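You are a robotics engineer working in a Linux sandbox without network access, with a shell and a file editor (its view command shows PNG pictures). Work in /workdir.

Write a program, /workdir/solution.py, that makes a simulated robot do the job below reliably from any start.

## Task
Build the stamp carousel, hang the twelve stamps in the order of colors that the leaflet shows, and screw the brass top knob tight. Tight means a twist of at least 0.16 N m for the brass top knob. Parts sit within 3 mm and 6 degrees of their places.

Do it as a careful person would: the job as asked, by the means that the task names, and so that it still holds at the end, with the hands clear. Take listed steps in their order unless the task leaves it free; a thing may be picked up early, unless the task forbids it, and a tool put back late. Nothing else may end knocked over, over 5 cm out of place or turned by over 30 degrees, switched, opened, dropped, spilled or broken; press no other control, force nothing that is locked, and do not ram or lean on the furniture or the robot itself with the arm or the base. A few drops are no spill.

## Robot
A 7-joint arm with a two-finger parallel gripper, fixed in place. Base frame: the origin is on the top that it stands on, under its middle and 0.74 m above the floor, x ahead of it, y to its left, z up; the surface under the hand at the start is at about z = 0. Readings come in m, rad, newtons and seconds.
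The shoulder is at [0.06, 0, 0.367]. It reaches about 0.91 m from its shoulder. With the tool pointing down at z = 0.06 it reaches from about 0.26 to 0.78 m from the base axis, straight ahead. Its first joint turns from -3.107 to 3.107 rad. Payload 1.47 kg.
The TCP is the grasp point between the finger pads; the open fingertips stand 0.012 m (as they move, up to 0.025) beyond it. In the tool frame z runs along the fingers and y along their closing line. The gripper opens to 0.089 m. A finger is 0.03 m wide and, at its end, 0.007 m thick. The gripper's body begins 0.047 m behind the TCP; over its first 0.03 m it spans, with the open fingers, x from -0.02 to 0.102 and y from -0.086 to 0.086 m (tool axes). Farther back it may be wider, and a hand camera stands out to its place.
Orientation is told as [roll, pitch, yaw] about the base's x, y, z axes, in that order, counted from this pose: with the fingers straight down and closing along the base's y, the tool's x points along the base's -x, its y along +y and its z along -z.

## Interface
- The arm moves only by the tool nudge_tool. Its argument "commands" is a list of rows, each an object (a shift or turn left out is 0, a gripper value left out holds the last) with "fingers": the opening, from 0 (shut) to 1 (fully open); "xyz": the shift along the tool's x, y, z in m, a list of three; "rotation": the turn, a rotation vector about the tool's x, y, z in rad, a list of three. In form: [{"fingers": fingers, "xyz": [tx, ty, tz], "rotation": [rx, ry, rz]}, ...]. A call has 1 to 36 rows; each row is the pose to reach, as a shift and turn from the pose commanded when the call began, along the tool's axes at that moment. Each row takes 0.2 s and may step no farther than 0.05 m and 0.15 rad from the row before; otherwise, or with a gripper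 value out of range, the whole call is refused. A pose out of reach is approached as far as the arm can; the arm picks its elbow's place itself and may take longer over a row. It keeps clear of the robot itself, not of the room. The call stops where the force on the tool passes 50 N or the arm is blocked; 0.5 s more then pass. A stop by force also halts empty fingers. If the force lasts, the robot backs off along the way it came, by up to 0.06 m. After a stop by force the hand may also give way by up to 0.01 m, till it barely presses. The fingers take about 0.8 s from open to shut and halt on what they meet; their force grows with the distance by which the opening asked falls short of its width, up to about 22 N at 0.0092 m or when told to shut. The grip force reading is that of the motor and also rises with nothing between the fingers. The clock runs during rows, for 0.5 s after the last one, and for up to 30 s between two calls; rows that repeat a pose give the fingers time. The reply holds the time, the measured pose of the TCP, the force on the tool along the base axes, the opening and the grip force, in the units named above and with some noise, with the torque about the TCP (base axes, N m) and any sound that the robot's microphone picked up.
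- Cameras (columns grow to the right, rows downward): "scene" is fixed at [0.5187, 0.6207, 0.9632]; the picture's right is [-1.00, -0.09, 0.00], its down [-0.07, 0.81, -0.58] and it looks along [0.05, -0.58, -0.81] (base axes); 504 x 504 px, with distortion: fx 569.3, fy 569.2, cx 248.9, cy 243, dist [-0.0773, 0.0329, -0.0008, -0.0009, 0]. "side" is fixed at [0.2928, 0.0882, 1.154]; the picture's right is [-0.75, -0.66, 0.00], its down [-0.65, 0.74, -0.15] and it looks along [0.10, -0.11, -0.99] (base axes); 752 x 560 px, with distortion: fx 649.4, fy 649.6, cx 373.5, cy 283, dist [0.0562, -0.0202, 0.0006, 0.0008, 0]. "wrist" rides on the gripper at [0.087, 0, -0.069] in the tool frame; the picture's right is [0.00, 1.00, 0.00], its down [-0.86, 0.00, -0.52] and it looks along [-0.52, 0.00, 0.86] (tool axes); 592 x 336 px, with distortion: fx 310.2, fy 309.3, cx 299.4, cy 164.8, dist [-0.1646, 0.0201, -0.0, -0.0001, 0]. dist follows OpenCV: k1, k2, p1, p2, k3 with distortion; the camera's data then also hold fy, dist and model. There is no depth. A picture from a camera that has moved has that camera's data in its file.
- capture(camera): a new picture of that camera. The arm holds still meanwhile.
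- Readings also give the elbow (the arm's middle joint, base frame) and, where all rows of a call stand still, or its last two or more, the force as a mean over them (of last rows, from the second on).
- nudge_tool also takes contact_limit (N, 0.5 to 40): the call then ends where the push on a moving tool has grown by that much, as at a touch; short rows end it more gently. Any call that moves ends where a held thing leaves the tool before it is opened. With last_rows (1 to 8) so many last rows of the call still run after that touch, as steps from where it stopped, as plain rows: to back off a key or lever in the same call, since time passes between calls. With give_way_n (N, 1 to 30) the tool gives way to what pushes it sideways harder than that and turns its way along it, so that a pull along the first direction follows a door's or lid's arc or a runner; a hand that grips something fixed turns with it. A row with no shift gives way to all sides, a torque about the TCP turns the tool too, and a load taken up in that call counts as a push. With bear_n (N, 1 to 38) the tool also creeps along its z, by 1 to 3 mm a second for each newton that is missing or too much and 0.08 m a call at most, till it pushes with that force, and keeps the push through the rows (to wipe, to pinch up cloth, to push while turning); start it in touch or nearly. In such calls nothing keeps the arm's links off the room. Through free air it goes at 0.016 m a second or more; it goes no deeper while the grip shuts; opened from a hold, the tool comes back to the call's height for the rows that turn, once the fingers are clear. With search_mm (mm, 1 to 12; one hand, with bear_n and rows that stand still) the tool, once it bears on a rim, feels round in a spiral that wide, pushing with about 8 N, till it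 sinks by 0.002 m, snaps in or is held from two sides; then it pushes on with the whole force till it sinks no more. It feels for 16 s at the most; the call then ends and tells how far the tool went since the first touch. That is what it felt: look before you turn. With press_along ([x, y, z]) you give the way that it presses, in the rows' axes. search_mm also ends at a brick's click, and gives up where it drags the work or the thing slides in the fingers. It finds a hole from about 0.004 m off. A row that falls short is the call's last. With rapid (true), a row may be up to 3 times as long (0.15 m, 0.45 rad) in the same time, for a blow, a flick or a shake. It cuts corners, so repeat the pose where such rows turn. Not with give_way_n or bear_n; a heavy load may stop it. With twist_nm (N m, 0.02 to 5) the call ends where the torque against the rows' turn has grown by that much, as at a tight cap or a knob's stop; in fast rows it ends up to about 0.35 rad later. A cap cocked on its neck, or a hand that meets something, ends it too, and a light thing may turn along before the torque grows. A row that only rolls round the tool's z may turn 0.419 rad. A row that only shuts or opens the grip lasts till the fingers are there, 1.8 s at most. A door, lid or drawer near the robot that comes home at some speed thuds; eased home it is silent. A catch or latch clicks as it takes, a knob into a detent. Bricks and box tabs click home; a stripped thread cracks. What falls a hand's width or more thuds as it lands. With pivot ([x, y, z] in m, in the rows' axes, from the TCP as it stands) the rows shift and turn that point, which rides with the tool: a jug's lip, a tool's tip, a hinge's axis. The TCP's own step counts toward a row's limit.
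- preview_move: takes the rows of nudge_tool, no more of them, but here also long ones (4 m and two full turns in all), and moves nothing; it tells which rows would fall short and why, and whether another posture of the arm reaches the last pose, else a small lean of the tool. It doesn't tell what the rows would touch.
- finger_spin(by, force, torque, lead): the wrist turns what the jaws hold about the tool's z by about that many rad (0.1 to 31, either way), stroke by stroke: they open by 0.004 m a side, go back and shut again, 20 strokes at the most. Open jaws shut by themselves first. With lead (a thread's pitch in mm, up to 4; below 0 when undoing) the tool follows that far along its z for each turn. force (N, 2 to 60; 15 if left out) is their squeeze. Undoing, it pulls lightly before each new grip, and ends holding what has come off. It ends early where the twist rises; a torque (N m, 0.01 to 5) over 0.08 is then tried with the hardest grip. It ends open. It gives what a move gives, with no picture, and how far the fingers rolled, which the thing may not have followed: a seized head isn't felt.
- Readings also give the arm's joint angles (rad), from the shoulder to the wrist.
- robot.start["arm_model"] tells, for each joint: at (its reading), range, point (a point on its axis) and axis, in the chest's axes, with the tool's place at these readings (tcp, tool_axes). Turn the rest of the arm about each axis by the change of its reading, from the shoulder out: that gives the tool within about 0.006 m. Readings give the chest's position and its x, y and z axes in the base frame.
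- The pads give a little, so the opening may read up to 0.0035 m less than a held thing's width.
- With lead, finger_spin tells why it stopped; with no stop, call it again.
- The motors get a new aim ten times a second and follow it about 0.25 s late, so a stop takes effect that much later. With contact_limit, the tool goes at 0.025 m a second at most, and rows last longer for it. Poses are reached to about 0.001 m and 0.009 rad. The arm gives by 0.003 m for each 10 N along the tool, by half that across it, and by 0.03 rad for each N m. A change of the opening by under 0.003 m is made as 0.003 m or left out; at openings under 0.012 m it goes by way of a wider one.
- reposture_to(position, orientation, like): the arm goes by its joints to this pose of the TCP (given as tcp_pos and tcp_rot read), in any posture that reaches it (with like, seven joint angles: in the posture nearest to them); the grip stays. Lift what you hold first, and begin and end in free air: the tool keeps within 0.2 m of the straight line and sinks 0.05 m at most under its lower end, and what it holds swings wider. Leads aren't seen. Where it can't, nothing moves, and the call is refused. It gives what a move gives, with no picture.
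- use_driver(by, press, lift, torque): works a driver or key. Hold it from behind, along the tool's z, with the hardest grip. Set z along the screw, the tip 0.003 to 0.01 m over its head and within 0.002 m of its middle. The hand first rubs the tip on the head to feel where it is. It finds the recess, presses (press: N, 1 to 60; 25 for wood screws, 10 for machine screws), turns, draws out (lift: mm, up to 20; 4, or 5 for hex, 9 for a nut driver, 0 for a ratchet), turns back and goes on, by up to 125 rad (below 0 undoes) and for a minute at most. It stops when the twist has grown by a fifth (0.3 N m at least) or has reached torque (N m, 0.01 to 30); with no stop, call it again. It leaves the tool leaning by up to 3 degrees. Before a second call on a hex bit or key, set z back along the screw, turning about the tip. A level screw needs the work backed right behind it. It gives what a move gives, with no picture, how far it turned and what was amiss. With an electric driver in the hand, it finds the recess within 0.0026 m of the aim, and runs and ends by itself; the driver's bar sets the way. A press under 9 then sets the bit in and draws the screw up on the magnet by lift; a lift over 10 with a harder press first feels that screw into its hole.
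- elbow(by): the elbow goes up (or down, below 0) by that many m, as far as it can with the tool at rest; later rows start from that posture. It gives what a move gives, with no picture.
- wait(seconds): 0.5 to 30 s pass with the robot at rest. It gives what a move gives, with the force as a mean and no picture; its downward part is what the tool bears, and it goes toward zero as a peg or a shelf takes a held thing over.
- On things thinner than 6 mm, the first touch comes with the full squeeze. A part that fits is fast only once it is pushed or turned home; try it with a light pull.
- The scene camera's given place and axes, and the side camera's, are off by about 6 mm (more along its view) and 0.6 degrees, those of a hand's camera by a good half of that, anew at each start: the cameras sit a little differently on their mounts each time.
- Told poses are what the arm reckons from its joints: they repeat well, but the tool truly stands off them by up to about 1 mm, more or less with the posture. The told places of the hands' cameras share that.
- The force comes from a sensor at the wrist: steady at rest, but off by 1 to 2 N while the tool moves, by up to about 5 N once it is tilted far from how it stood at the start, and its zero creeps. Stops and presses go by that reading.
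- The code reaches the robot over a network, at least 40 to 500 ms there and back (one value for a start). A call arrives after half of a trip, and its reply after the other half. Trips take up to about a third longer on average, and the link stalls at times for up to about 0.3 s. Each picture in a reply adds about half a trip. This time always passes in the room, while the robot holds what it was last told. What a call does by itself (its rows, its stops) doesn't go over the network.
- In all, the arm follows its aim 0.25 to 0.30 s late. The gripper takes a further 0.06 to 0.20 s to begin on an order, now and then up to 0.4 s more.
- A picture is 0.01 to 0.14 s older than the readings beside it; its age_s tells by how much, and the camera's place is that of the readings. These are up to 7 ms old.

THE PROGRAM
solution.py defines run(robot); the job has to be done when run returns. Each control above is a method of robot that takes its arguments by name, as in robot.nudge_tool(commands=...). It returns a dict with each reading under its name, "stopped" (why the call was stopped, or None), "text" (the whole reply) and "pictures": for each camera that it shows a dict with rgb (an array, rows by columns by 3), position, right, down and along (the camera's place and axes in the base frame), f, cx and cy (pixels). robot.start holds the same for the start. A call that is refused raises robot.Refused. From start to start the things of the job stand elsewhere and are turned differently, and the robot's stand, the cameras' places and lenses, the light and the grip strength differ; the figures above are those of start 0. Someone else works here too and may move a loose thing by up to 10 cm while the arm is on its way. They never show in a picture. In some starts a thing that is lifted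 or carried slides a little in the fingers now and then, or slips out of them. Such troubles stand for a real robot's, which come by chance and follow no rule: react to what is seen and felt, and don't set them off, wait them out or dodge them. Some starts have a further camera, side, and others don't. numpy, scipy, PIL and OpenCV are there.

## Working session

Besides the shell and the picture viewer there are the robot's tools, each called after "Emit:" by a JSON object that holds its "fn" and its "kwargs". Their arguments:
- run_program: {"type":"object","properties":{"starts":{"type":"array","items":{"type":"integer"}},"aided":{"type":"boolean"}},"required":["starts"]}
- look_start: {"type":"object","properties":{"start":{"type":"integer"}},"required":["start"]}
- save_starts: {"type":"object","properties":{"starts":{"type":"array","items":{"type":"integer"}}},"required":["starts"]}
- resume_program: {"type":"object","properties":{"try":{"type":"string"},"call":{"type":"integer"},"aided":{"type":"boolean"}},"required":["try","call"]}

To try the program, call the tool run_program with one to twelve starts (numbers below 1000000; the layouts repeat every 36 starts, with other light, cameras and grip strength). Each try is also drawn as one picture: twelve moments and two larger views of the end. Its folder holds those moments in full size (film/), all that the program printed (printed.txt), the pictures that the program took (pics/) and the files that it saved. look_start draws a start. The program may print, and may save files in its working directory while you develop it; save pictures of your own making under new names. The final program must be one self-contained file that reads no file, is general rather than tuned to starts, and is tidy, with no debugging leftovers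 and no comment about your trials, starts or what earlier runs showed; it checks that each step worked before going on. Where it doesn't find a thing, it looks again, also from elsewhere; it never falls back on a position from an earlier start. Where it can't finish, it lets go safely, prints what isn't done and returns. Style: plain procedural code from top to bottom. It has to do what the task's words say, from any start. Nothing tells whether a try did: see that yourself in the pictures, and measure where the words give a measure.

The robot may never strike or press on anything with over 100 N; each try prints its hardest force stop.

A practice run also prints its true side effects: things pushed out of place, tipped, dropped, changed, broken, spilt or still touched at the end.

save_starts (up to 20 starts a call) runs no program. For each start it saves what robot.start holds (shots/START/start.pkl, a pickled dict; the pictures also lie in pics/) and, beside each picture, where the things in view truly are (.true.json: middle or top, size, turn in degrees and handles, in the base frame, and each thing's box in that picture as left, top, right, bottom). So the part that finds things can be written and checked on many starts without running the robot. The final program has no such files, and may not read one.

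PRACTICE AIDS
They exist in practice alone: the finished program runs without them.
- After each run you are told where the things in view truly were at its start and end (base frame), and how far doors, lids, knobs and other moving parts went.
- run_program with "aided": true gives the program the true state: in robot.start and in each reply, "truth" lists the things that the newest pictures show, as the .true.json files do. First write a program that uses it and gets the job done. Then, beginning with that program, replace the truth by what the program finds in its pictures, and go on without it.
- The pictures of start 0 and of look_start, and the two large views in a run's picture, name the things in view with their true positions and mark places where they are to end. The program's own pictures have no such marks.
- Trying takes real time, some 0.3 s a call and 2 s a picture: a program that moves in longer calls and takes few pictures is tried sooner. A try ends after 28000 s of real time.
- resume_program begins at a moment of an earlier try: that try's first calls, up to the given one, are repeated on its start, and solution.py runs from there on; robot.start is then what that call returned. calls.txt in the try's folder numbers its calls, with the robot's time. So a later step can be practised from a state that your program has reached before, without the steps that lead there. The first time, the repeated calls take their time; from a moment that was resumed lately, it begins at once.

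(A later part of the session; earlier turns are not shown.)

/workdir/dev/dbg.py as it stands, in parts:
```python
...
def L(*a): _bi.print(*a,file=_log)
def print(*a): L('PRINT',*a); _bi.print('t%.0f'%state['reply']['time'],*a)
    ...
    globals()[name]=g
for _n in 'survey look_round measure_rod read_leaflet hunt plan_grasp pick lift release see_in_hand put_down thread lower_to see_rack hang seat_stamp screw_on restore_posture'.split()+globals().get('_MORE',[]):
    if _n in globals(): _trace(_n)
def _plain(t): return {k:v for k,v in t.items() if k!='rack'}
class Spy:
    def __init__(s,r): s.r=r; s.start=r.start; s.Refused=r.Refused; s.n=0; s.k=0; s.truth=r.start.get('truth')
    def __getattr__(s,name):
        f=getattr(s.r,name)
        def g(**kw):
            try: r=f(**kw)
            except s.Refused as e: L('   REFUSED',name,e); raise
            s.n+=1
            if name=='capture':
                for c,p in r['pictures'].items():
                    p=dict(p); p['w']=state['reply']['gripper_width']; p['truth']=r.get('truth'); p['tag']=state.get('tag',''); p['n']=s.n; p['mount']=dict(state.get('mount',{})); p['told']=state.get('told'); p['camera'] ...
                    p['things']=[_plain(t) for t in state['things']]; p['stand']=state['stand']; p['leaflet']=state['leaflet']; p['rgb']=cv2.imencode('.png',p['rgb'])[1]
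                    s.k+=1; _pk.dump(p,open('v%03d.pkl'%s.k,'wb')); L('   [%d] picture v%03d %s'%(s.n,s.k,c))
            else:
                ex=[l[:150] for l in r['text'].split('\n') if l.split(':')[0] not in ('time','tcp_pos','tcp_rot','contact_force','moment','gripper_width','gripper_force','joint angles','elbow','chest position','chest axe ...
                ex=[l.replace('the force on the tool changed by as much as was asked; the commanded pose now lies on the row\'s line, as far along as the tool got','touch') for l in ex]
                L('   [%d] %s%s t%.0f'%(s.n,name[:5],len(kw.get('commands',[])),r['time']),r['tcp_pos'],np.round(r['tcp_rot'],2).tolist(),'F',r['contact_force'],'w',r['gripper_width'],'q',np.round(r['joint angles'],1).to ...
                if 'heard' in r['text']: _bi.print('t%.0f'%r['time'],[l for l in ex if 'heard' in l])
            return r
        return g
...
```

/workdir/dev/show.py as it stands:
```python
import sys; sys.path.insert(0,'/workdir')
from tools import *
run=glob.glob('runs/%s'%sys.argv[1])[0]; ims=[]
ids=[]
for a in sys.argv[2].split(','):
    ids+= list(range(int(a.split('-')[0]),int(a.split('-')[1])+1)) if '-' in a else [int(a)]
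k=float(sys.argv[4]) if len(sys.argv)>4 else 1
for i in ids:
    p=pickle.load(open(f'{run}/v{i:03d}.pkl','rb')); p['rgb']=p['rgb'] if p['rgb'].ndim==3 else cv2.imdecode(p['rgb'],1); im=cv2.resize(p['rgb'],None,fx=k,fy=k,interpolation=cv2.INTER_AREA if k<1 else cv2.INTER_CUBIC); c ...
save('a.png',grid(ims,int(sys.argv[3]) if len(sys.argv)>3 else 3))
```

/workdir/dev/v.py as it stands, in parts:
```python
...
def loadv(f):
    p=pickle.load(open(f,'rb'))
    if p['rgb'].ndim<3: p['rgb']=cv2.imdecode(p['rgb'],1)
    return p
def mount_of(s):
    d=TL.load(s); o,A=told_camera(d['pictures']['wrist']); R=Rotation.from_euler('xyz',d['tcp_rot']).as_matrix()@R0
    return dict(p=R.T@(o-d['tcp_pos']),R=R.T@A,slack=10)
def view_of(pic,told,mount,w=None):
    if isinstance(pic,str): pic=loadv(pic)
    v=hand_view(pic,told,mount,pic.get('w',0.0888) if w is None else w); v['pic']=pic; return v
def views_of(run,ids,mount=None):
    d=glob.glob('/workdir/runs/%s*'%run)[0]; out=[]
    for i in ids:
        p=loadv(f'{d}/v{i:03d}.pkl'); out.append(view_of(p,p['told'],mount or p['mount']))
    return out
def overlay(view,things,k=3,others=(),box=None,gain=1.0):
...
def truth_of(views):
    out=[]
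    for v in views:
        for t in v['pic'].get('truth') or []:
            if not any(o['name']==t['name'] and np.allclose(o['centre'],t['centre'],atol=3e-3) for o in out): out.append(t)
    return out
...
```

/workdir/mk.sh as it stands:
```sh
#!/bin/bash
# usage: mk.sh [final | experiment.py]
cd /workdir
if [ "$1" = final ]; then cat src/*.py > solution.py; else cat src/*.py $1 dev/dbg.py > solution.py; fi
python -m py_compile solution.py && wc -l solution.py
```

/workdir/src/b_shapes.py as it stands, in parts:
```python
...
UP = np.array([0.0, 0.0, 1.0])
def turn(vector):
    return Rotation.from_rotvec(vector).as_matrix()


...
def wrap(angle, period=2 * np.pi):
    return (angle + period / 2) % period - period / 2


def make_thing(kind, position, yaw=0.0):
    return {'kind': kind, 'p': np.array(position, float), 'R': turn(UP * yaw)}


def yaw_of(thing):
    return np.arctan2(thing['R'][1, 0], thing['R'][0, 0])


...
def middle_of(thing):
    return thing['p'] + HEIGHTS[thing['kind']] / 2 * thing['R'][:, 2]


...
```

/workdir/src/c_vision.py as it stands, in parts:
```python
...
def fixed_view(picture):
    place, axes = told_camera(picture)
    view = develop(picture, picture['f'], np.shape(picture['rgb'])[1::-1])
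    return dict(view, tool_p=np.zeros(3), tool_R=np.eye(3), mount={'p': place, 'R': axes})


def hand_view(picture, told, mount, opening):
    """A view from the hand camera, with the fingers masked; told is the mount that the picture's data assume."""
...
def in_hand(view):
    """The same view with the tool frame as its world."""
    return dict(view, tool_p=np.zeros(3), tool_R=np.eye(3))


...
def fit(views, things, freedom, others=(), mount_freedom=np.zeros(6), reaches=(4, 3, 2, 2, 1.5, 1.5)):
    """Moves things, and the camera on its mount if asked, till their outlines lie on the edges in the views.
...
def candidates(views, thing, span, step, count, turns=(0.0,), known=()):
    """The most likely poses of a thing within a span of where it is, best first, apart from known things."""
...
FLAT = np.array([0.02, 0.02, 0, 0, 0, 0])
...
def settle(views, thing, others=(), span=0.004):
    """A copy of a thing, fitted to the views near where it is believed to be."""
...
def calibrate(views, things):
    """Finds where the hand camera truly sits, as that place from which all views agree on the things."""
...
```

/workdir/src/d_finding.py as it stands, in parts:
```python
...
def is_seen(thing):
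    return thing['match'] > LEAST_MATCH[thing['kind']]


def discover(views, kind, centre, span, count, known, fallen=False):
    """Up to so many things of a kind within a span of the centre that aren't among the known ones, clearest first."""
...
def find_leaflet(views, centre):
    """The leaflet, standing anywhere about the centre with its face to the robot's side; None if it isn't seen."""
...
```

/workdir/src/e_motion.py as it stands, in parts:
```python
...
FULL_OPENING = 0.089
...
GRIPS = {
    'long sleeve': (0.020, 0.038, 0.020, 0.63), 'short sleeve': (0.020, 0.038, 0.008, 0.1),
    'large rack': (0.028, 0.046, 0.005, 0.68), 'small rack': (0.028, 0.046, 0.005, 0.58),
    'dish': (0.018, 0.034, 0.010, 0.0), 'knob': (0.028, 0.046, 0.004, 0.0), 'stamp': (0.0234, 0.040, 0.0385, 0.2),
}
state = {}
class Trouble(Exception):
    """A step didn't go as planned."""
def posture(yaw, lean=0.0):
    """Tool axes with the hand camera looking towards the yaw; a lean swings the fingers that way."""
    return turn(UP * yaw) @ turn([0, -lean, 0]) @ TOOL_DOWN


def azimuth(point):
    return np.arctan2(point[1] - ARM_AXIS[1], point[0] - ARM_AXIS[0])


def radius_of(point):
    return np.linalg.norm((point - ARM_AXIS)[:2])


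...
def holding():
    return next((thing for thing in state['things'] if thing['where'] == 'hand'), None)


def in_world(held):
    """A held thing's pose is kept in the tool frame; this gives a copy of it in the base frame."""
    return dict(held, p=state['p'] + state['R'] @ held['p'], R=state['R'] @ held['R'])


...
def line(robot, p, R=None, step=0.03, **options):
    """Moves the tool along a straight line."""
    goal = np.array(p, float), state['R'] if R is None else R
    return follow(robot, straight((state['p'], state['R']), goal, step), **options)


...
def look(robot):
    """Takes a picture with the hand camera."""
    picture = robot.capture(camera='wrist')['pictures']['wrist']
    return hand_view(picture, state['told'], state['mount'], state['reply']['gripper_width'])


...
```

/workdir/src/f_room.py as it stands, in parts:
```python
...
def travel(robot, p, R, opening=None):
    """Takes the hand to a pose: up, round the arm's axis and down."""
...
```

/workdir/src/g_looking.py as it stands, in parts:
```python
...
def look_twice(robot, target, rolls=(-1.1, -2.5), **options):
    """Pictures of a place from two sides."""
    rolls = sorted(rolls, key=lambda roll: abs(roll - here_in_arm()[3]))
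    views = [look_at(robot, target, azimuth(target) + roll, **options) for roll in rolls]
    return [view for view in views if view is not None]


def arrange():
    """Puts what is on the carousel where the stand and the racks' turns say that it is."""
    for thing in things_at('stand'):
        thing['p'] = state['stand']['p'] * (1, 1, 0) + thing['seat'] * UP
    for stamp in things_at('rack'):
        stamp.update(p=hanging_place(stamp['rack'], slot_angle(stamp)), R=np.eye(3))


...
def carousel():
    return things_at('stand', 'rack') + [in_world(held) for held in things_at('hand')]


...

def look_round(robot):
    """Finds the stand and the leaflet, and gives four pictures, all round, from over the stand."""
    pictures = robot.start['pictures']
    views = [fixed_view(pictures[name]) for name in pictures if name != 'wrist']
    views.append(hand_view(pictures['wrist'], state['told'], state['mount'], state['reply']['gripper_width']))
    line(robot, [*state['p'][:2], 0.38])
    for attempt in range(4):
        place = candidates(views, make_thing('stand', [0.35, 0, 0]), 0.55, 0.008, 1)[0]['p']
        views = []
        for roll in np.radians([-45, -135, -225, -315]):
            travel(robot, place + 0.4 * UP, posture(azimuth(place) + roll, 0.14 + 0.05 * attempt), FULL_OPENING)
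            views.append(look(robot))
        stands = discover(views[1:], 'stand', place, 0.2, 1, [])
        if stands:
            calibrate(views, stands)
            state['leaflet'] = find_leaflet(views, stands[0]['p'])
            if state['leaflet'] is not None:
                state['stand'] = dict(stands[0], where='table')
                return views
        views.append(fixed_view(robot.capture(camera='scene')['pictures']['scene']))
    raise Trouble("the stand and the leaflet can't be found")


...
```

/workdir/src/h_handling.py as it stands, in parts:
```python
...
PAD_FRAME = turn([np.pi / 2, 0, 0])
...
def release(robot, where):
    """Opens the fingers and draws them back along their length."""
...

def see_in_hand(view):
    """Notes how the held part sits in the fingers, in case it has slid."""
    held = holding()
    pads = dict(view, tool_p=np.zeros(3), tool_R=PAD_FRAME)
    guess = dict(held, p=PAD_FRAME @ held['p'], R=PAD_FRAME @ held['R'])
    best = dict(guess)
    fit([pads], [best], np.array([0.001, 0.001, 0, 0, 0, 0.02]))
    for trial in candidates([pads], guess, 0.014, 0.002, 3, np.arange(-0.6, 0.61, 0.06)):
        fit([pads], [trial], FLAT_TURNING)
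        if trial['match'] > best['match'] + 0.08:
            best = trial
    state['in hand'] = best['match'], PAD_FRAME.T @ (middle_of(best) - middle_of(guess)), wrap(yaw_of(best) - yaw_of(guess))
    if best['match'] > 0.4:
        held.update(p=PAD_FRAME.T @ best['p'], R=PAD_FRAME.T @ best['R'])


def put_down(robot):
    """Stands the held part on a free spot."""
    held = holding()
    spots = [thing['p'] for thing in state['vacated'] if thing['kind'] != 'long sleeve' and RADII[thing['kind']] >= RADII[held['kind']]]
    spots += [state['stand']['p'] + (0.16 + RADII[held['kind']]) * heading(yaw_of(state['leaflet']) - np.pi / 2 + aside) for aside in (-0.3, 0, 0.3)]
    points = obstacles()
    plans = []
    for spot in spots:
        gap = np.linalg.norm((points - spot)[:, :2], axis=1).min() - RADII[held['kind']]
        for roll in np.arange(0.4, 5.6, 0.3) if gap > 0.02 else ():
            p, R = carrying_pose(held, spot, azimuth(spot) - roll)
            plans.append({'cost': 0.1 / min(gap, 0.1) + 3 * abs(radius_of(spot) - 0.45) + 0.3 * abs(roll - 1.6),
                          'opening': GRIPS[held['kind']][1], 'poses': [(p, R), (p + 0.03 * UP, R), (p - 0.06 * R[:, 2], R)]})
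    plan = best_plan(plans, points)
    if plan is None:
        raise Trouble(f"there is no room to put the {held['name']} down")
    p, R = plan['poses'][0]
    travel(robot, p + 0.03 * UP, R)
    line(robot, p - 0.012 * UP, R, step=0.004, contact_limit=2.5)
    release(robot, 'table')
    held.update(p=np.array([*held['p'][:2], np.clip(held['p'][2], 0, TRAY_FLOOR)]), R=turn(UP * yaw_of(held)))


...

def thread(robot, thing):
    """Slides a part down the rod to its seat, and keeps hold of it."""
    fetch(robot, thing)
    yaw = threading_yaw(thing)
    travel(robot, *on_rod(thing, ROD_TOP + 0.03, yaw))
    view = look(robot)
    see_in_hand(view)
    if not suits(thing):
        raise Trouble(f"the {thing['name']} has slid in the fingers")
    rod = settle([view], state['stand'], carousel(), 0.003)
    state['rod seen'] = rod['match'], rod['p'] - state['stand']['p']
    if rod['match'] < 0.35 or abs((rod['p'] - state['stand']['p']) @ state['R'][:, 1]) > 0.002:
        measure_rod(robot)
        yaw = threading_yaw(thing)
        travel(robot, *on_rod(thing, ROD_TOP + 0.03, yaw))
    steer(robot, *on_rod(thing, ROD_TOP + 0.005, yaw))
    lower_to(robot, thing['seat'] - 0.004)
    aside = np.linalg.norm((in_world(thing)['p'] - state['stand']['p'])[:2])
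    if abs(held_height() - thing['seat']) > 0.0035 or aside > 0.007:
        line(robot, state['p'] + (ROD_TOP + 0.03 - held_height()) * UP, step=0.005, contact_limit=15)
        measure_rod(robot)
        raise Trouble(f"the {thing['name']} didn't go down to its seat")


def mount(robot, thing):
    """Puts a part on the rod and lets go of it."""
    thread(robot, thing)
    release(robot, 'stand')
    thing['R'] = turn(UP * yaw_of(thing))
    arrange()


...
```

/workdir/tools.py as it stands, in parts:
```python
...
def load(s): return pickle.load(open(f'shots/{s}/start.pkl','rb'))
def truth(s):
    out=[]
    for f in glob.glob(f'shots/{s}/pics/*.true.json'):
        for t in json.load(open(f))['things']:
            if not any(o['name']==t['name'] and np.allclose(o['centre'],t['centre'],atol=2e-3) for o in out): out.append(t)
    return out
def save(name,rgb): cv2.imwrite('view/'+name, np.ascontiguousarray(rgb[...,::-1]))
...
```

```bash
cd /workdir && cut -c1-300 runs/012_start2/log.txt | sed -n 20,90p
```

```text
   [17] picture v007 wrist
   [18] nudge11 t58 [0.0786, -0.4177, 0.2115] [0.0, -0.06, 1.91] F [-0.1, 0.2, -0.2] w 0.0888 q [-1.0, 0.0, -0.5, 2.3, 0.0, 0.8, -0.3]
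   [19] picture v008 wrist
>> measure_rod
   [20] nudge10 t61 [0.3344, -0.3415, 0.3082] [0.0, -0.05, 2.87] F [-0.2, 0.1, 0.0] w 0.0888 q [-0.7, -0.1, -0.2, 2.1, -0.0, 1.1, -0.6]
   [21] picture v009 wrist
   [22] nudge12 t64 [0.3255, -0.3196, 0.3068] [-0.0, -0.05, -2.02] F [-0.2, 0.1, -0.1] w 0.0888 q [-0.6, -0.2, -0.3, 2.3, -0.1, 1.0, -1.9]
   [23] picture v010 wrist
large rack@[ 0.6749 -0.3933  0.004 ] m0.90 small rack@[ 0.532  -0.2715  0.004 ] m0.89 dish@[ 0.5171 -0.4278  0.004 ] m0.51 stamp@[ 0.1534 -0.4243  0.004 ] m0.83 stamp@[ 0.1535 -0.3624  0.004 ] m0.88 stamp@[ 0.0916 -0.4242  0.004 ] m0.82 stamp@[ 0.0916 -0.3003  0.004 ] m0.81 stamp@[ 0.0294 -0.4242  0
mount [ 0.0017  0.0022 -0.0011] [-0.0004 -0.0006 -0.0053]
> read_leaflet
   [24] nudge14 t98 [-0.0852, -0.4707, 0.1923] [0.0, -0.18, -2.48] F [-0.1, 0.5, 0.1] w 0.0888 q [-1.2, 0.2, -0.6, 2.3, 0.1, 0.5, -2.5]
   [25] picture v011 wrist
large rack@[ 0.6749 -0.3933  0.004 ] m0.90 small rack@[ 0.532  -0.2715  0.004 ] m0.89 dish@[ 0.5171 -0.4278  0.004 ] m0.51 stamp for slot 6 of the large rack@[ 0.1534 -0.4243  0.004 ] m0.83 stamp for slot 4 of the large rack@[ 0.1535 -0.3624  0.004 ] m0.88 stamp for slot 1 of the small rack@[ 0.0916
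mount [ 0.0017  0.0022 -0.0011] [-0.0004 -0.0006 -0.0053]
> thread long sleeve@[ 0.1007 -0.2386  0.004 ]
>> pick long sleeve@[ 0.1007 -0.2386  0.004 ]
>>> plan_grasp long sleeve@[ 0.1007 -0.2386  0.004 ]
<<< plan_grasp {'cost': 0.204, 'yaw': -2.602, 'lean': 0.58, 'opening': 0.038, 'room': 0.016}
   [26] nudge11 t102 [0.1478, -0.2099, 0.1153] [0.0, -0.58, -2.6] F [-0.1, 0.7, 0.2] w 0.0376 q [-0.5, -0.1, -0.3, 2.9, -1.0, 0.7, -0.4]
   [27] picture v012 wrist
   [28] nudge17 t107 [0.1124, -0.2327, 0.0528] [-0.0, -0.58, -2.6] F [0.0, 0.5, 0.2] w 0.0376 q [-0.6, 0.3, -0.4, 2.8, -1.4, 0.5, -0.1]
   [29] nudge1 t108 [0.1126, -0.2326, 0.0528] [-0.0, -0.58, -2.6] F [0.0, 0.6, 0.0] w 0.02 q [-0.6, 0.3, -0.4, 2.8, -1.4, 0.5, -0.1]
>>> lift
   [30] nudge6 t110 [0.1128, -0.2325, 0.1176] [-0.0, -0.58, -2.6] F [-0.1, 0.4, -0.5] w 0.02 q [-0.6, -0.1, -0.4, 3.0, -1.2, 0.7, -0.5]
   [31] nudge12 t114 [0.3229, -0.3265, 0.3093] [0.0, -0.58, -2.32] F [-0.1, 0.5, 0.0] w 0.0195 q [-0.4, -0.1, -0.2, 2.3, -0.7, 1.2, -1.1]
   [32] picture v013 wrist
>> see_in_hand
<< see_in_hand  in hand: 0.4981 [-0.0017 -0.      0.0025] 0.0378
   [33] nudge4 t116 [0.3267, -0.3241, 0.2828] [0.0, -0.61, -2.32] F [0.1, 0.5, 0.1] w 0.0195 q [-0.4, -0.0, -0.2, 2.3, -0.7, 1.1, -1.0]
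>> lower_to 0.0180
   [34] nudge36 t117 [0.3275, -0.3237, 0.2769] [0.0, -0.61, -2.33] F [0.1, 0.8, 1.0] w 0.0195 q [-0.4, -0.0, -0.2, 2.3, -0.7, 1.1, -1.0] stopped in row 4: touch
   [35] nudge1 t127 [0.3235, -0.3256, 0.2161] [-0.0, -0.62, -2.33] F [0.1, 0.5, 0.1] w 0.0195 q [-0.4, 0.1, -0.2, 2.3, -0.7, 1.0, -0.9] the tool went since the first touch: [-0.0037, -0.0019, -0.0611]
   [36] nudge31 t132 [0.3233, -0.3258, 0.1179] [-0.0, -0.62, -2.33] F [0.1, 0.8, 0.6] w 0.008 q [-0.4, 0.4, -0.3, 2.3, -0.8, 0.7, -0.7] stopped in row 22: the held thing left the tool; the commanded pose is now the measured one
PRINT Trouble: the long sleeve slipped out of the fingers.
> thread long sleeve@[ 0.3109 -0.3388  0.0687]
>> pick long sleeve@[ 0.3109 -0.3388  0.0687]
>>> hunt long sleeve@[ 0.3109 -0.3388  0.0687]
   [37] nudge10 t135 [0.3456, -0.2737, 0.2342] [0.0, -0.06, -2.03] F [0.0, 0.5, -0.3] w 0.0883 q [-0.4, -0.1, -0.3, 2.5, -0.1, 0.8, -1.8]
   [38] picture v014 wrist
   [39] nudge12 t138 [0.3803, -0.3606, 0.234] [0.0, -0.06, 2.85] F [-0.2, 0.7, -0.1] w 0.0883 q [-0.5, 0.2, -0.4, 2.1, 0.1, 0.9, -0.6]
   [40] picture v015 wrist
   [41] nudge6 t142 [0.5846, -0.3396, 0.233] [-0.0, -0.06, 3.14] F [0.9, 0.2, 0.1] w 0.0883 q [-0.4, 0.7, -0.2, 1.4, 0.1, 1.2, -0.6]
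   [42] picture v016 wrist
   [43] nudge12 t146 [0.524, -0.2671, 0.2344] [0.0, -0.06, -1.74] F [0.1, 0.3, -0.1] w 0.0883 q [-0.5, 0.3, 0.0, 1.9, -0.1, 0.9, -1.9]
   [44] picture v017 wrist
   [45] nudge5 t150 [0.5347, -0.1726, 0.1575] [-0.0, -0.06, -1.49] F [0.2, 0.3, 0.0] w 0.0883 q [-0.4, 0.4, 0.1, 2.1, -0.1, 0.7, -1.9]
   [46] picture v018 wrist
   [47] nudge12 t154 [0.5608, -0.1931, 0.1581] [-0.0, -0.06, -2.9] F [-0.1, 0.6, -0.2] w 0.0883 q [-0.2, 0.5, -0.1, 1.9, 0.0, 0.8, -0.6]
   [48] picture v019 wrist
   [49] nudge5 t156 [0.4832, -0.1516, 0.2338] [0.0, -0.06, -2.94] F [0.1, 0.3, -0.3] w 0.0883 q [-0.2, 0.1, -0.2, 2.2, -0.0, 0.9, -0.5]
   [50] picture v020 wrist
   [51] nudge12 t160 [0.4102, -0.0922, 0.234] [0.0, -0.06, -1.54] F [0.4, 0.4, 0.1] w 0.0883 q [-0.1, -0.2, -0.2, 2.6, -0.1, 0.8, -1.7]
   [52] picture v021 wrist
   [53] nudge9 t164 [0.6311, -0.1997, 0.1749] [0.0, -0.06, -1.48] F [0.0, 0.3, -0.3] w 0.0883 q [-0.2, 0.6, -0.1, 1.7, 0.0, 0.9, -2.0]
   [54] picture v022 wrist
   [55] nudge12 t168 [0.6575, -0.2195, 0.175] [-0.0, -0.06, -2.88] F [-0.1, 0.2, -0.1] w 0.0883 q [-0.1, 0.8, -0.4, 1.4, 0.3, 1.1, -0.8]
   [56] picture v023 wrist
   [57] nudge12 t172 [0.2823, -0.1815, 0.2326] [0.0, -0.05, 2.96] F [0.2, 0.5, -0.2] w 0.0883 q [-0.1, -0.5, -0.6, 2.8, -0.4, 0.9, -0.2]
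   [58] picture v024 wrist
   [59] nudge13 t175 [0.2577, -0.0451, 0.2087] [0.0, -0.31, -1.93] F [0.2, 0.2, 0.1] w 0.0883 q [0.3, -0.8, -0.3, 3.0, -0.5, 1.1, -0.8]
   [60] picture v025 wrist
   [61] nudge9 t180 [0.1712, -0.2975, 0.234] [-0.0, -0.06, -2.52] F [0.1, 0.1, -0.1] w 0.0883 q [-0.2, -0.7, -1.0, 2.7, -0.7, 1.0, -1.2]
   [62] picture v026 wrist
   [63] nudge1 t182 [0.1716, -0.2967, 0.2593] [0.0, -0.06, -2.52] F [0.5, 0.2, -0.2] w 0.0883 q [-0.2, -0.7, -0.9, 2.6, -0.7, 1.1, -1.2]
>>>> restore_posture
   [64] repos0 t184 [0.1713, -0.2969, 0.2592] [0.0, -0.06, -2.52] F [-0.2, 0.1, 0.1] w 0.0883 q [-0.9, -0.5, -0.3, 2.7, -0.2, 0.9, -1.6]
<<<< restore_posture  rod seen: 0.7696 [-0.0001 -0.0005  0.    ]
   [65] nudge13 t187 [0.1631, -0.391, 0.2335] [-0.0, -0.06, 2.37] F [0.0, 0.1, 0.0] w 0.0883 q [-1.1, -0.0, -0.2, 2.4, -0.1, 0.9, -0.5]
   [66] picture v027 wrist
   [67] nudge9 t192 [-0.0744, -0.2965, 0.1579] [0.0, -0.06, 1.74] F [0.1, 0.2, 0.0] w 0.0883 q [-1.4, -0.1, -0.6, 2.7, -0.2, 0.6, -0.4]
```

```bash
cd /workdir && cat > dev/t11.py <<'E'
from v import *
import time
for run in ('012_start0','012_start13','012_start1','012_start2'):
    p=loadv(f'runs/{run}/v001.pkl'); m=dict(p['mount'])
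    vs=[view_of(f'runs/{run}/v{i:03d}.pkl',p['told'],m) for i in range(1,5)]
    place=vs[0]['tool_p']*(1,1,0)
    T=truth_of(vs); print(run,place,[t['centre'] for t in T if 'stand' in t['name']])
    c=candidates(vs[1:],make_thing('stand',place),0.2,0.006,5)
    for t in c:
        fit(vs[1:],[t],FLAT); print('  ',t['p'],t['score'],t['match'])
    st=discover(vs[1:],'stand',place,0.2,1,[])
    if st:
        calibrate(vs,st); print(st[0]['p'],st[0]['match'],m['p']-p['told']['p'])
        l=find_leaflet(vs,st[0]['p']); print(l and (l['p'],l['score']))
E
cd dev && sed -i 's#^from v import \*#import os; os.chdir("/workdir"); from v import *#' t11.py && cd .. && python dev/t11.py; python dev/show.py 012_start0 1-4 2
```

```text
012_start0 [ 0.4471 -0.0009  0.    ] [[0.441, -0.002, 0.115]]
   [0.4406 0.0001 0.    ] 0.4727725823388843 0.45731446
   [0.3466 0.0956 0.    ] 0.21658404047904337 0.088823214
   [0.3621 0.1133 0.    ] 0.18066752095389702 0.06810887
   [0.4596 0.009  0.    ] 0.1708752736359486 0.17773959
   [ 0.5381 -0.0915  0.    ] 0.17033734588582555 0.054221904360296835
012_start13 [0.551 0.056 0.   ] [[0.544, 0.06, 0.115]]
   [0.5474 0.0597 0.    ] 0.44677020268991785 0.5104368
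   [0.4351 0.1522 0.    ] 0.198606742899878 0.07490874
   [0.478  0.1799 0.    ] 0.18948832141799932 0.08708283
   [0.4509 0.1705 0.    ] 0.1745987005656005 0.07256737
   [0.4632 0.1268 0.    ] 0.16866719659833992 0.069257885
012_start1 [ 0.4523 -0.3505  0.    ] [[0.446, -0.353, 0.115]]
   [ 0.4426 -0.3558  0.    ] 0.4103022390623301 0.43562132
   [ 0.6149 -0.4169  0.    ] 0.18295707005625053 0.20115986448278977
   [ 0.4634 -0.3462  0.    ] 0.16314838868540682 0.19103615
   [ 0.4709 -0.2178  0.    ] 0.15901420069208114 0.07451466
   [ 0.4059 -0.2205  0.    ] 0.15053994231343482 0.07168339
012_start2 [ 0.3119 -0.3368  0.    ] [[0.314, -0.335, 0.115]]
   [ 0.3157 -0.3374  0.    ] 0.5738953918217268 0.69868153
   [ 0.2695 -0.2029  0.    ] 0.19005102046462755 0.10424608
   [ 0.5186 -0.271   0.    ] 0.17575125275136189 0.1875362354216679
   [ 0.3113 -0.1977  0.    ] 0.1736254461807609 0.080800034
   [ 0.2693 -0.2535  0.    ] 0.1650046313164246 0.117114045
[ 0.3148 -0.3365  0.    ] 0.8934865 [ 0.0015  0.0024 -0.0031]
(array([ 0.0283, -0.4781,  0.    ]), np.float64(0.6089863701715674))
```

View /workdir/view/a.png

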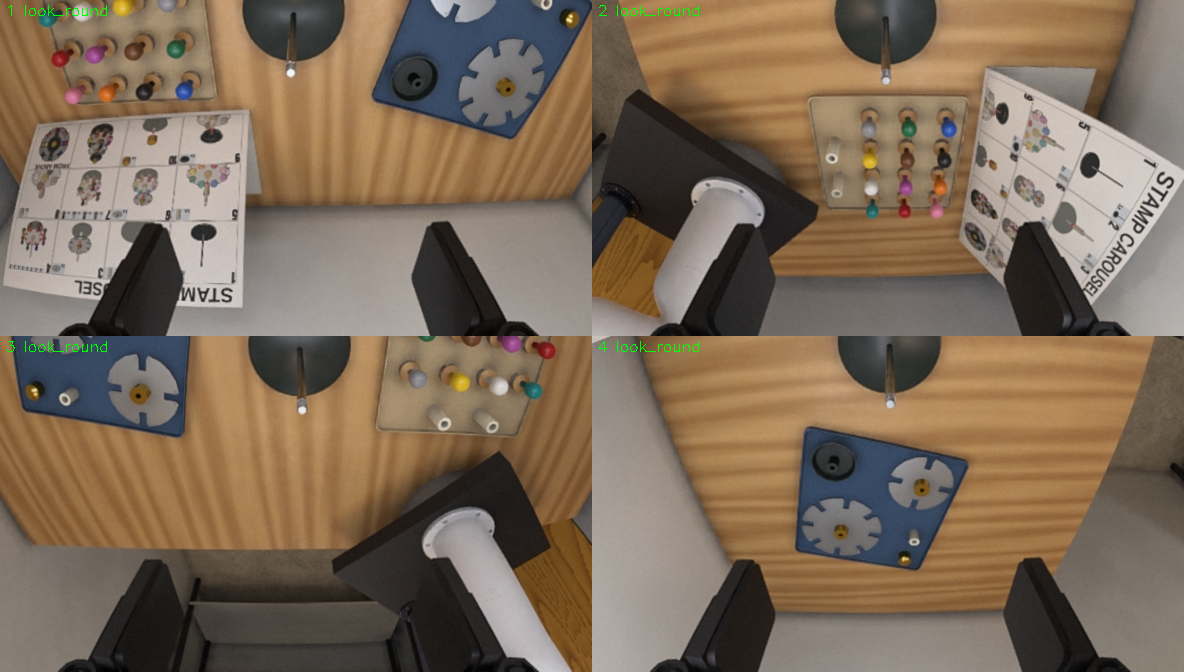

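```bash
cd /workdir && cat > dev/t12.py <<'E'
import os; os.chdir("/workdir"); from v import *
v=views_of('012_start2',[13])[0]; p=v['pic']
held=[t for t in p['things'] if t['where']=='hand'][0]; print(held)
state.update(things=[held]); h0=dict(held)
see_in_hand(v); print(state['in hand'])
a=overlay(in_hand(v),[h0],4,box=(290,130,480,380)); b=overlay(in_hand(v),[held],4,box=(290,130,480,380))
TL.save('a.png',np.hstack([a,b]))
E
python dev/t12.py
```

```text
{'kind': 'long sleeve', 'p': array([ 0.0147, -0.    ,  0.0486]), 'R': array([[ 0.7194,  0.4311, -0.5447],
       [ 0.514 , -0.8578, -0.    ],
       [-0.4672, -0.28  , -0.8386]]), 'score': np.float64(0.45965292485941245), 'match': np.float64(0.8556839048357333), 'name': 'long sleeve', 'where': 'hand', 'seat': 0.022}
(np.float32(0.4980671), array([-0.0017, -0.    ,  0.0025]), np.float64(0.03777693304190555))
```

View /workdir/view/a.png

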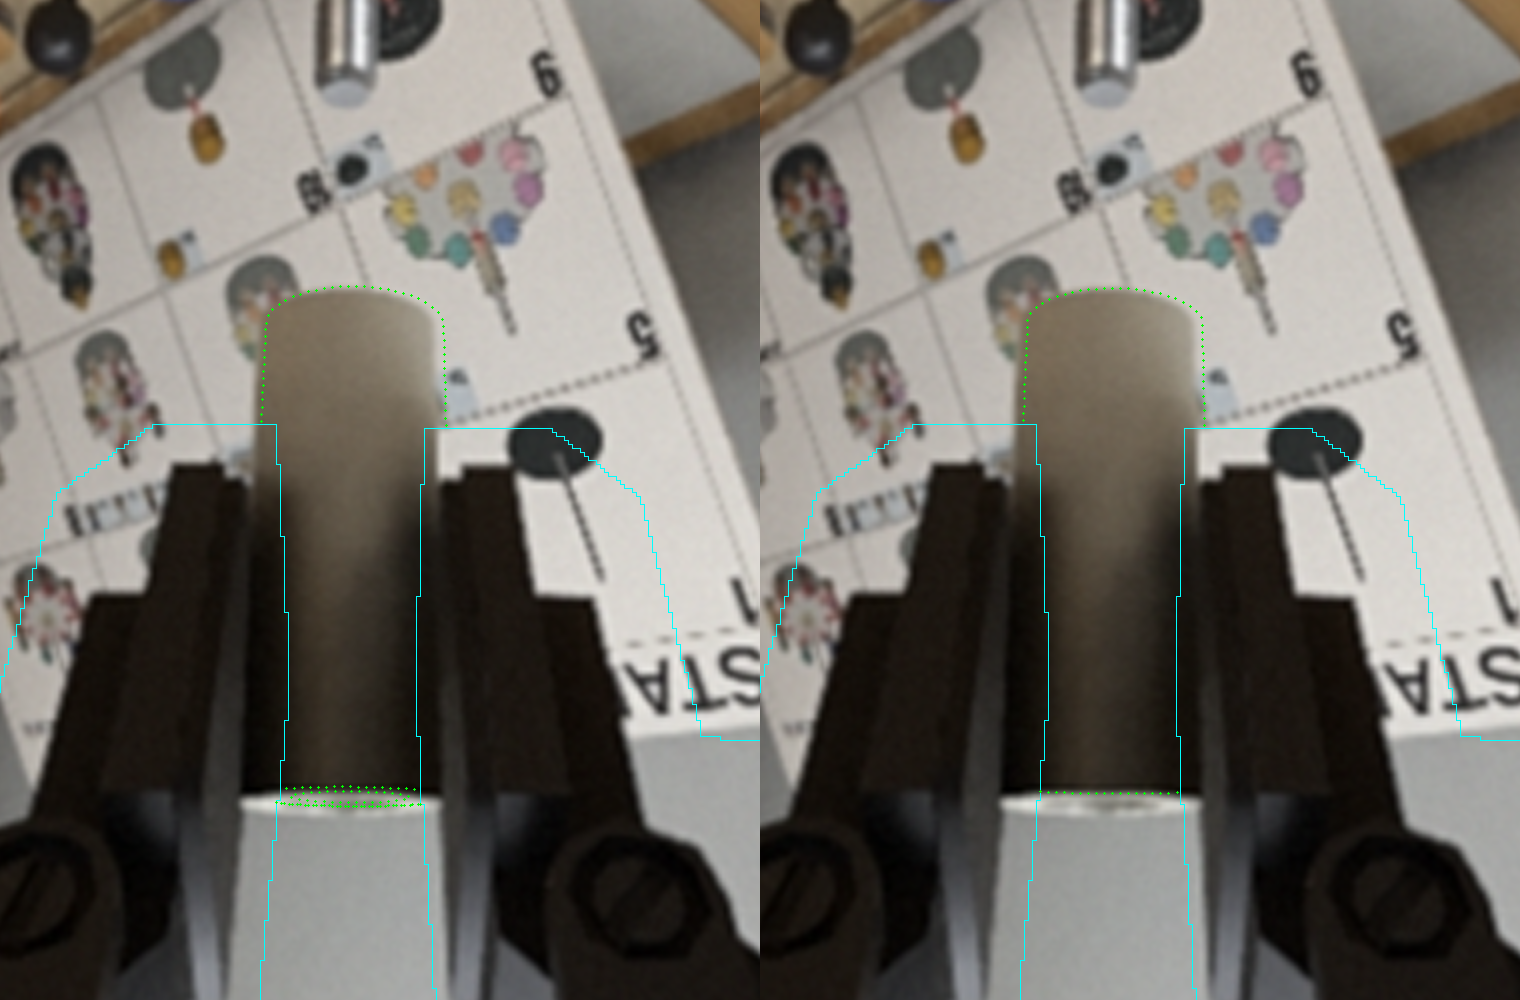

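```bash
cd /workdir && python - <<'E'
import re
def sub(f,a,b):
    s=open(f).read(); assert s.count(a)==1,(f,a,s.count(a)); open(f,'w').write(s.replace(a,b))
s=open('src/g_looking.py').read()
a=s.index('def look_round'); b=s.index('STOCK =')
s=s[:a]+'''def likely_stands(views, place, span):
    """Places within the arm's working range where the views seem to show the stand, best first."""
    found = candidates(views, make_thing('stand', place), span, 0.008, 8)
    return [stand for stand in found if 0.22 < radius_of(stand['p']) < 0.68] or found


def look_round(robot):
    """Finds the stand and the leaflet, and gives four pictures, all round, from over the stand."""
    pictures = robot.start['pictures']
    views = [fixed_view(pictures[name]) for name in pictures if name != 'wrist']
    views.append(hand_view(pictures['wrist'], state['told'], state['mount'], state['reply']['gripper_width']))
    line(robot, [*state['p'][:2], 0.38])
    place = likely_stands(views, [0.35, 0, 0], 0.55)[0]['p']
    for attempt in range(4):
        views = []
        for roll in np.radians([-45, -135, -225, -315])[::(-1) ** attempt]:
            travel(robot, place + 0.4 * UP, posture(azimuth(place) + roll, 0.14 + 0.05 * attempt), FULL_OPENING)
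            views.append(look(robot))
        stand = likely_stands(views[1:], place, 0.4)[0]
        calibrate(views[1:], [stand])
        if is_seen(stand):
            place = stand['p']
            state['leaflet'] = find_leaflet(views, place)
            if state['leaflet'] is not None:
                state['stand'] = dict(stand, where='table')
                return views
        state['mount'].update(state['told'])
    raise Trouble("the stand and the leaflet can't be found")


'''+s[b:]
open('src/g_looking.py','w').write(s)
s=open('src/h_handling.py').read()
a=s.index('def see_in_hand'); b=s.index('def put_down')
s=s[:a]+'''def see_in_hand(view):
    """Notes how the held part sits in the fingers, if it has clearly slid."""
    held = holding()
    pads = dict(view, tool_p=np.zeros(3), tool_R=PAD_FRAME)
    guess = dict(held, p=PAD_FRAME @ held['p'], R=PAD_FRAME @ held['R'])
    fit([pads], [guess], np.array([0.00003, 0.00003, 0.002, 0, 0, 0]))
    trials = candidates([pads], guess, 0.014, 0.002, 3, np.arange(-0.6, 0.61, 0.06))
    fit([pads], trials, np.array([0.002, 0.002, 0.001, 0, 0, 0.05]))
    best = max(trials, key=lambda trial: trial['match'])
    state['in hand'] = guess['match'], PAD_FRAME.T @ guess['p'] - held['p'], best['match'], PAD_FRAME.T @ (middle_of(best) - middle_of(guess)), wrap(yaw_of(best) - yaw_of(guess))
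    if best['match'] > max(guess['match'] + 0.15, 0.45):
        held.update(p=PAD_FRAME.T @ best['p'] * (1, 0, 1), R=PAD_FRAME.T @ best['R'])


'''+s[b:]
open('src/h_handling.py','w').write(s)
sub('src/h_handling.py','''    thread(robot, thing)
    release(robot, 'stand')
    thing['R'] = turn(UP * yaw_of(thing))
    arrange()
''','''    if thing['where'] == 'lost' and is_on_its_seat(robot, thing):
        return
    thread(robot, thing)
    release(robot, 'stand')
    thing['R'] = turn(UP * yaw_of(thing))
    arrange()
''')
sub('src/h_handling.py','''def mount(robot, thing):''','''def is_on_its_seat(robot, thing):
    """Whether a part that left the fingers by the rod has slid down to its seat; if so, that is noted."""
    if np.linalg.norm((thing['p'] - state['stand']['p'])[:2]) > 0.02:
        return False
    seated = make_thing(thing['kind'], state['stand']['p'] * (1, 1, 0) + thing['seat'] * UP)
    line(robot, state['p'] - 0.05 * state['R'][:, 2], opening=GRIPS[thing['kind']][1])
    found = settle(look_twice(robot, middle_of(seated), slant=0.7, distance=0.26), seated, carousel(), 0.002)
    if is_seen(found):
        thing.update(where='stand', R=found['R'])
        arrange()
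    return is_seen(found)


def mount(robot, thing):''')
sub('dev/dbg.py',"""L('   [%d] picture v%03d %s'%(s.n,s.k,c))""","""L('   [%d] picture v%03d %s'%(s.n,s.k,c),_held_truth(r))
                    if s.k>_CAP: raise RuntimeError('picture cap')""")
sub('dev/dbg.py',"class Spy:","""_CAP=globals().get('_CAP',150)
def _held_truth(r):
    h=holding(); T=r.get('truth')
    if h is None or not T: return ''
    m=middle_of(in_world(h)); t=min(T,key=lambda t:np.linalg.norm(t['centre']-m)); d=t['centre']-m
    return 'true-held %s world %s tool %s %s'%(t['name'],d,state['R'].T@d,{k:v for k,v in t.items() if k not in('name','centre','box')}) if np.linalg.norm(d)<0.03 else ''
class Spy:""")
sub('dev/dbg.py',"hang seat_stamp","hang seat_stamp is_on_its_seat")
E
sed -i 's/^for run in.*/for run in ("012_start0","012_start13","012_start1","012_start2"):/' dev/t11.py
cat > dev/t11.py <<'E'
import os; os.chdir("/workdir"); from v import *
import time
for run in ['012_start0','012_start13','012_start1','012_start2']+['011_start%d'%s for s in SET]:
    p=loadv(f'runs/{run}/v001.pkl'); m=dict(p['mount'])
    vs=[view_of(f'runs/{run}/v{i:03d}.pkl',p['told'],m) for i in range(1,5)]
    place=vs[0]['tool_p']*(1,1,0); t0=time.time()
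    T=truth_of(vs); tr=[t['centre'] for t in T if 'stand' in t['name']][0]
    c=likely_stands(vs[1:],place,0.4); st=c[0]
    calibrate(vs[1:],[st]); print(run,(st['p']-tr)[:2],'%.2f'%st['match'],[round(x['score'],2) for x in c[:2]],m['p']-p['told']['p'],'%.1f'%(time.time()-t0))
E
python dev/t11.py; python dev/t12.py
cat > dev/t13.py <<'E'
import os; os.chdir("/workdir"); from v import *
for s in list(range(38))+[72,73]:
    d=TL.load(s); m=mount_of(s); P=d['pictures']
    vs=[fixed_view(P[n]) for n in P if n!='wrist']+[hand_view(P['wrist'],m,m,0.0888)]
    tr=[t['centre'] for t in TL.truth(s) if 'stand' in t['name']]
    c=likely_stands(vs,[0.35,0,0],0.55)
    e=np.linalg.norm((c[0]['p']-tr[0])[:2]) if tr else -1
    print(s,len(vs),'%.3f'%e,[round(float(x['score']),2) for x in c[:2]],'r%.2f'%radius_of(c[0]['p']),end=' | ')
E
python dev/t13.py
```

```text
012_start0 [ 0.0004 -0.0015] 0.90 [np.float64(0.43), np.float64(0.25)] [-0.0035  0.0003  0.0036] 0.5
012_start13 [-0.0012 -0.0011] 0.90 [np.float64(0.44), np.float64(0.24)] [-0.0028  0.0031 -0.0011] 0.5
012_start1 [-0.0003  0.0012] 0.90 [np.float64(0.37), np.float64(0.21)] [-0.0001 -0.0025  0.0011] 0.5
012_start2 [ 0.0008 -0.0015] 0.89 [np.float64(0.49), np.float64(0.21)] [ 0.0015  0.0023 -0.003 ] 0.4
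011_start0 [ 0.0004 -0.0015] 0.89 [np.float64(0.4), np.float64(0.24)] [-0.0033  0.001   0.0035] 0.5
011_start1 [-0.0002  0.0013] 0.91 [np.float64(0.36), np.float64(0.21)] [-0.0001 -0.0029  0.0008] 0.5
011_start2 [ 0.0008 -0.0014] 0.87 [np.float64(0.49), np.float64(0.22)] [ 0.0014  0.0023 -0.0031] 0.5
011_start4 [ 0.0018 -0.0014] 0.88 [np.float64(0.58), np.float64(0.2)] [-0.0017  0.001   0.0014] 0.5
011_start5 [ 0.0009 -0.0018] 0.90 [np.float64(0.43), np.float64(0.23)] [-0.0015  0.0017 -0.0017] 0.5
011_start8 [0.0004 0.0002] 0.90 [np.float64(0.46), np.float64(0.2)] [-0.005   0.0019  0.0073] 0.5
011_start11 [-0.0018  0.0007] 0.92 [np.float64(0.46), np.float64(0.19)] [-0.0007  0.0046  0.0076] 0.5
011_start12 [0.0009 0.0003] 0.91 [np.float64(0.53), np.float64(0.25)] [-0.0054 -0.0009 -0.0007] 0.5
011_start13 [-0.0011 -0.001 ] 0.90 [np.float64(0.44), np.float64(0.25)] [-0.0029  0.0032 -0.0013] 0.5
011_start18 [ 0.0008 -0.0001] 0.89 [np.float64(0.4), np.float64(0.26)] [-0.0011  0.0008  0.0043] 0.4
011_start20 [-0.0001  0.0015] 0.87 [np.float64(0.41), np.float64(0.22)] [-0.0041 -0.0028  0.0022] 0.5
011_start34 [-0.0004 -0.0023] 0.89 [np.float64(0.41), np.float64(0.24)] [-0.0018  0.     -0.0062] 0.5
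{'kind': 'long sleeve', 'p': array([ 0.0147, -0.    ,  0.0486]), 'R': array([[ 0.7194,  0.4311, -0.5447],
       [ 0.514 , -0.8578, -0.    ],
       [-0.4672, -0.28  , -0.8386]]), 'score': np.float64(0.45965292485941245), 'match': np.float64(0.8556839048357333), 'name': 'long sleeve', 'where': 'hand', 'seat': 0.022}
(np.float32(0.55967414), array([-0.    , -0.0009, -0.    ]), np.float32(0.850441), array([-0.0021, -0.0002,  0.0029]), np.float64(0.04389908420956257))
0 3 0.005 [0.4, 0.21] r0.39 | 1 3 0.008 [0.46, 0.22] r0.53 | 2 3 0.004 [0.45, 0.37] r0.42 | 3 3 0.008 [0.58, 0.24] r0.45 | 4 3 0.003 [0.48, 0.26] r0.50 | 5 3 0.006 [0.42, 0.24] r0.35 | 6 3 0.010 [0.32, 0.29] r0.43 | 7 3 0.009 [0.43, 0.22] r0.43 | 8 3 0.010 [0.46, 0.32] r0.34 | 9 3 0.004 [0.51, 0.22] r0.39 | 10 3 0.009 [0.42, 0.36] r0.40 | 11 3 0.006 [0.4, 0.29] r0.42 | 12 3 0.008 [0.43, 0.27] r0.49 | 13 3 0.007 [0.41, 0.25] r0.49 | 14 3 0.008 [0.37, 0.25] r0.40 | 15 3 0.002 [0.48, 0.26] r0.44 | 16 3 0.004 [0.46, 0.31] r0.48 | 17 3 0.007 [0.42, 0.26] r0.50 | 18 3 0.006 [0.33, 0.32] r0.49 | 19 3 0.010 [0.36, 0.28] r0.49 | 20 2 0.010 [0.27, 0.26] r0.42 | 21 3 0.009 [0.4, 0.24] r0.42 | 22 3 0.011 [0.36, 0.29] r0.49 | 23 3 0.003 [0.43, 0.27] r0.46 | 24 3 0.004 [0.47, 0.23] r0.35 | 25 3 0.004 [0.42, 0.21] r0.41 | 26 3 0.004 [0.45, 0.25] r0.38 | 27 2 0.012 [0.53, 0.23] r0.48 | 28 3 0.002 [0.53, 0.24] r0.44 | 29 3 0.009 [0.41, 0.23] r0.41 | 30 3 0.011 [0.41, 0.23] r0.51 | 31 3 0.005 [0.43, 0.33] r0.50 | 32 3 0.002 [0.35, 0.2] r0.40 | 33 3 0.010 [0.39, 0.3] r0.48 | 34 3 0.010 [0.36, 0.23] r0.52 | 35 3 0.001 [0.41, 0.2] r0.37 | 36 3 0.010 [0.37, 0.26] r0.38 | 37 3 0.001 [0.43, 0.29] r0.52 | 72 2 0.018 [0.34, 0.27] r0.38 | 73 3 0.001 [0.41, 0.29] r0.52 | 
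```

```bash
cd /workdir && python - <<'E'
s=open('src/h_handling.py').read()
s=s.replace("if best['match'] > max(guess['match'] + 0.15, 0.45):","if best['match'] > max(guess['match'] + 0.15, 0.45) and False:")
open('src/h_handling.py','w').write(s)
E
./mk.sh
```

```text
1559 solution.py
```

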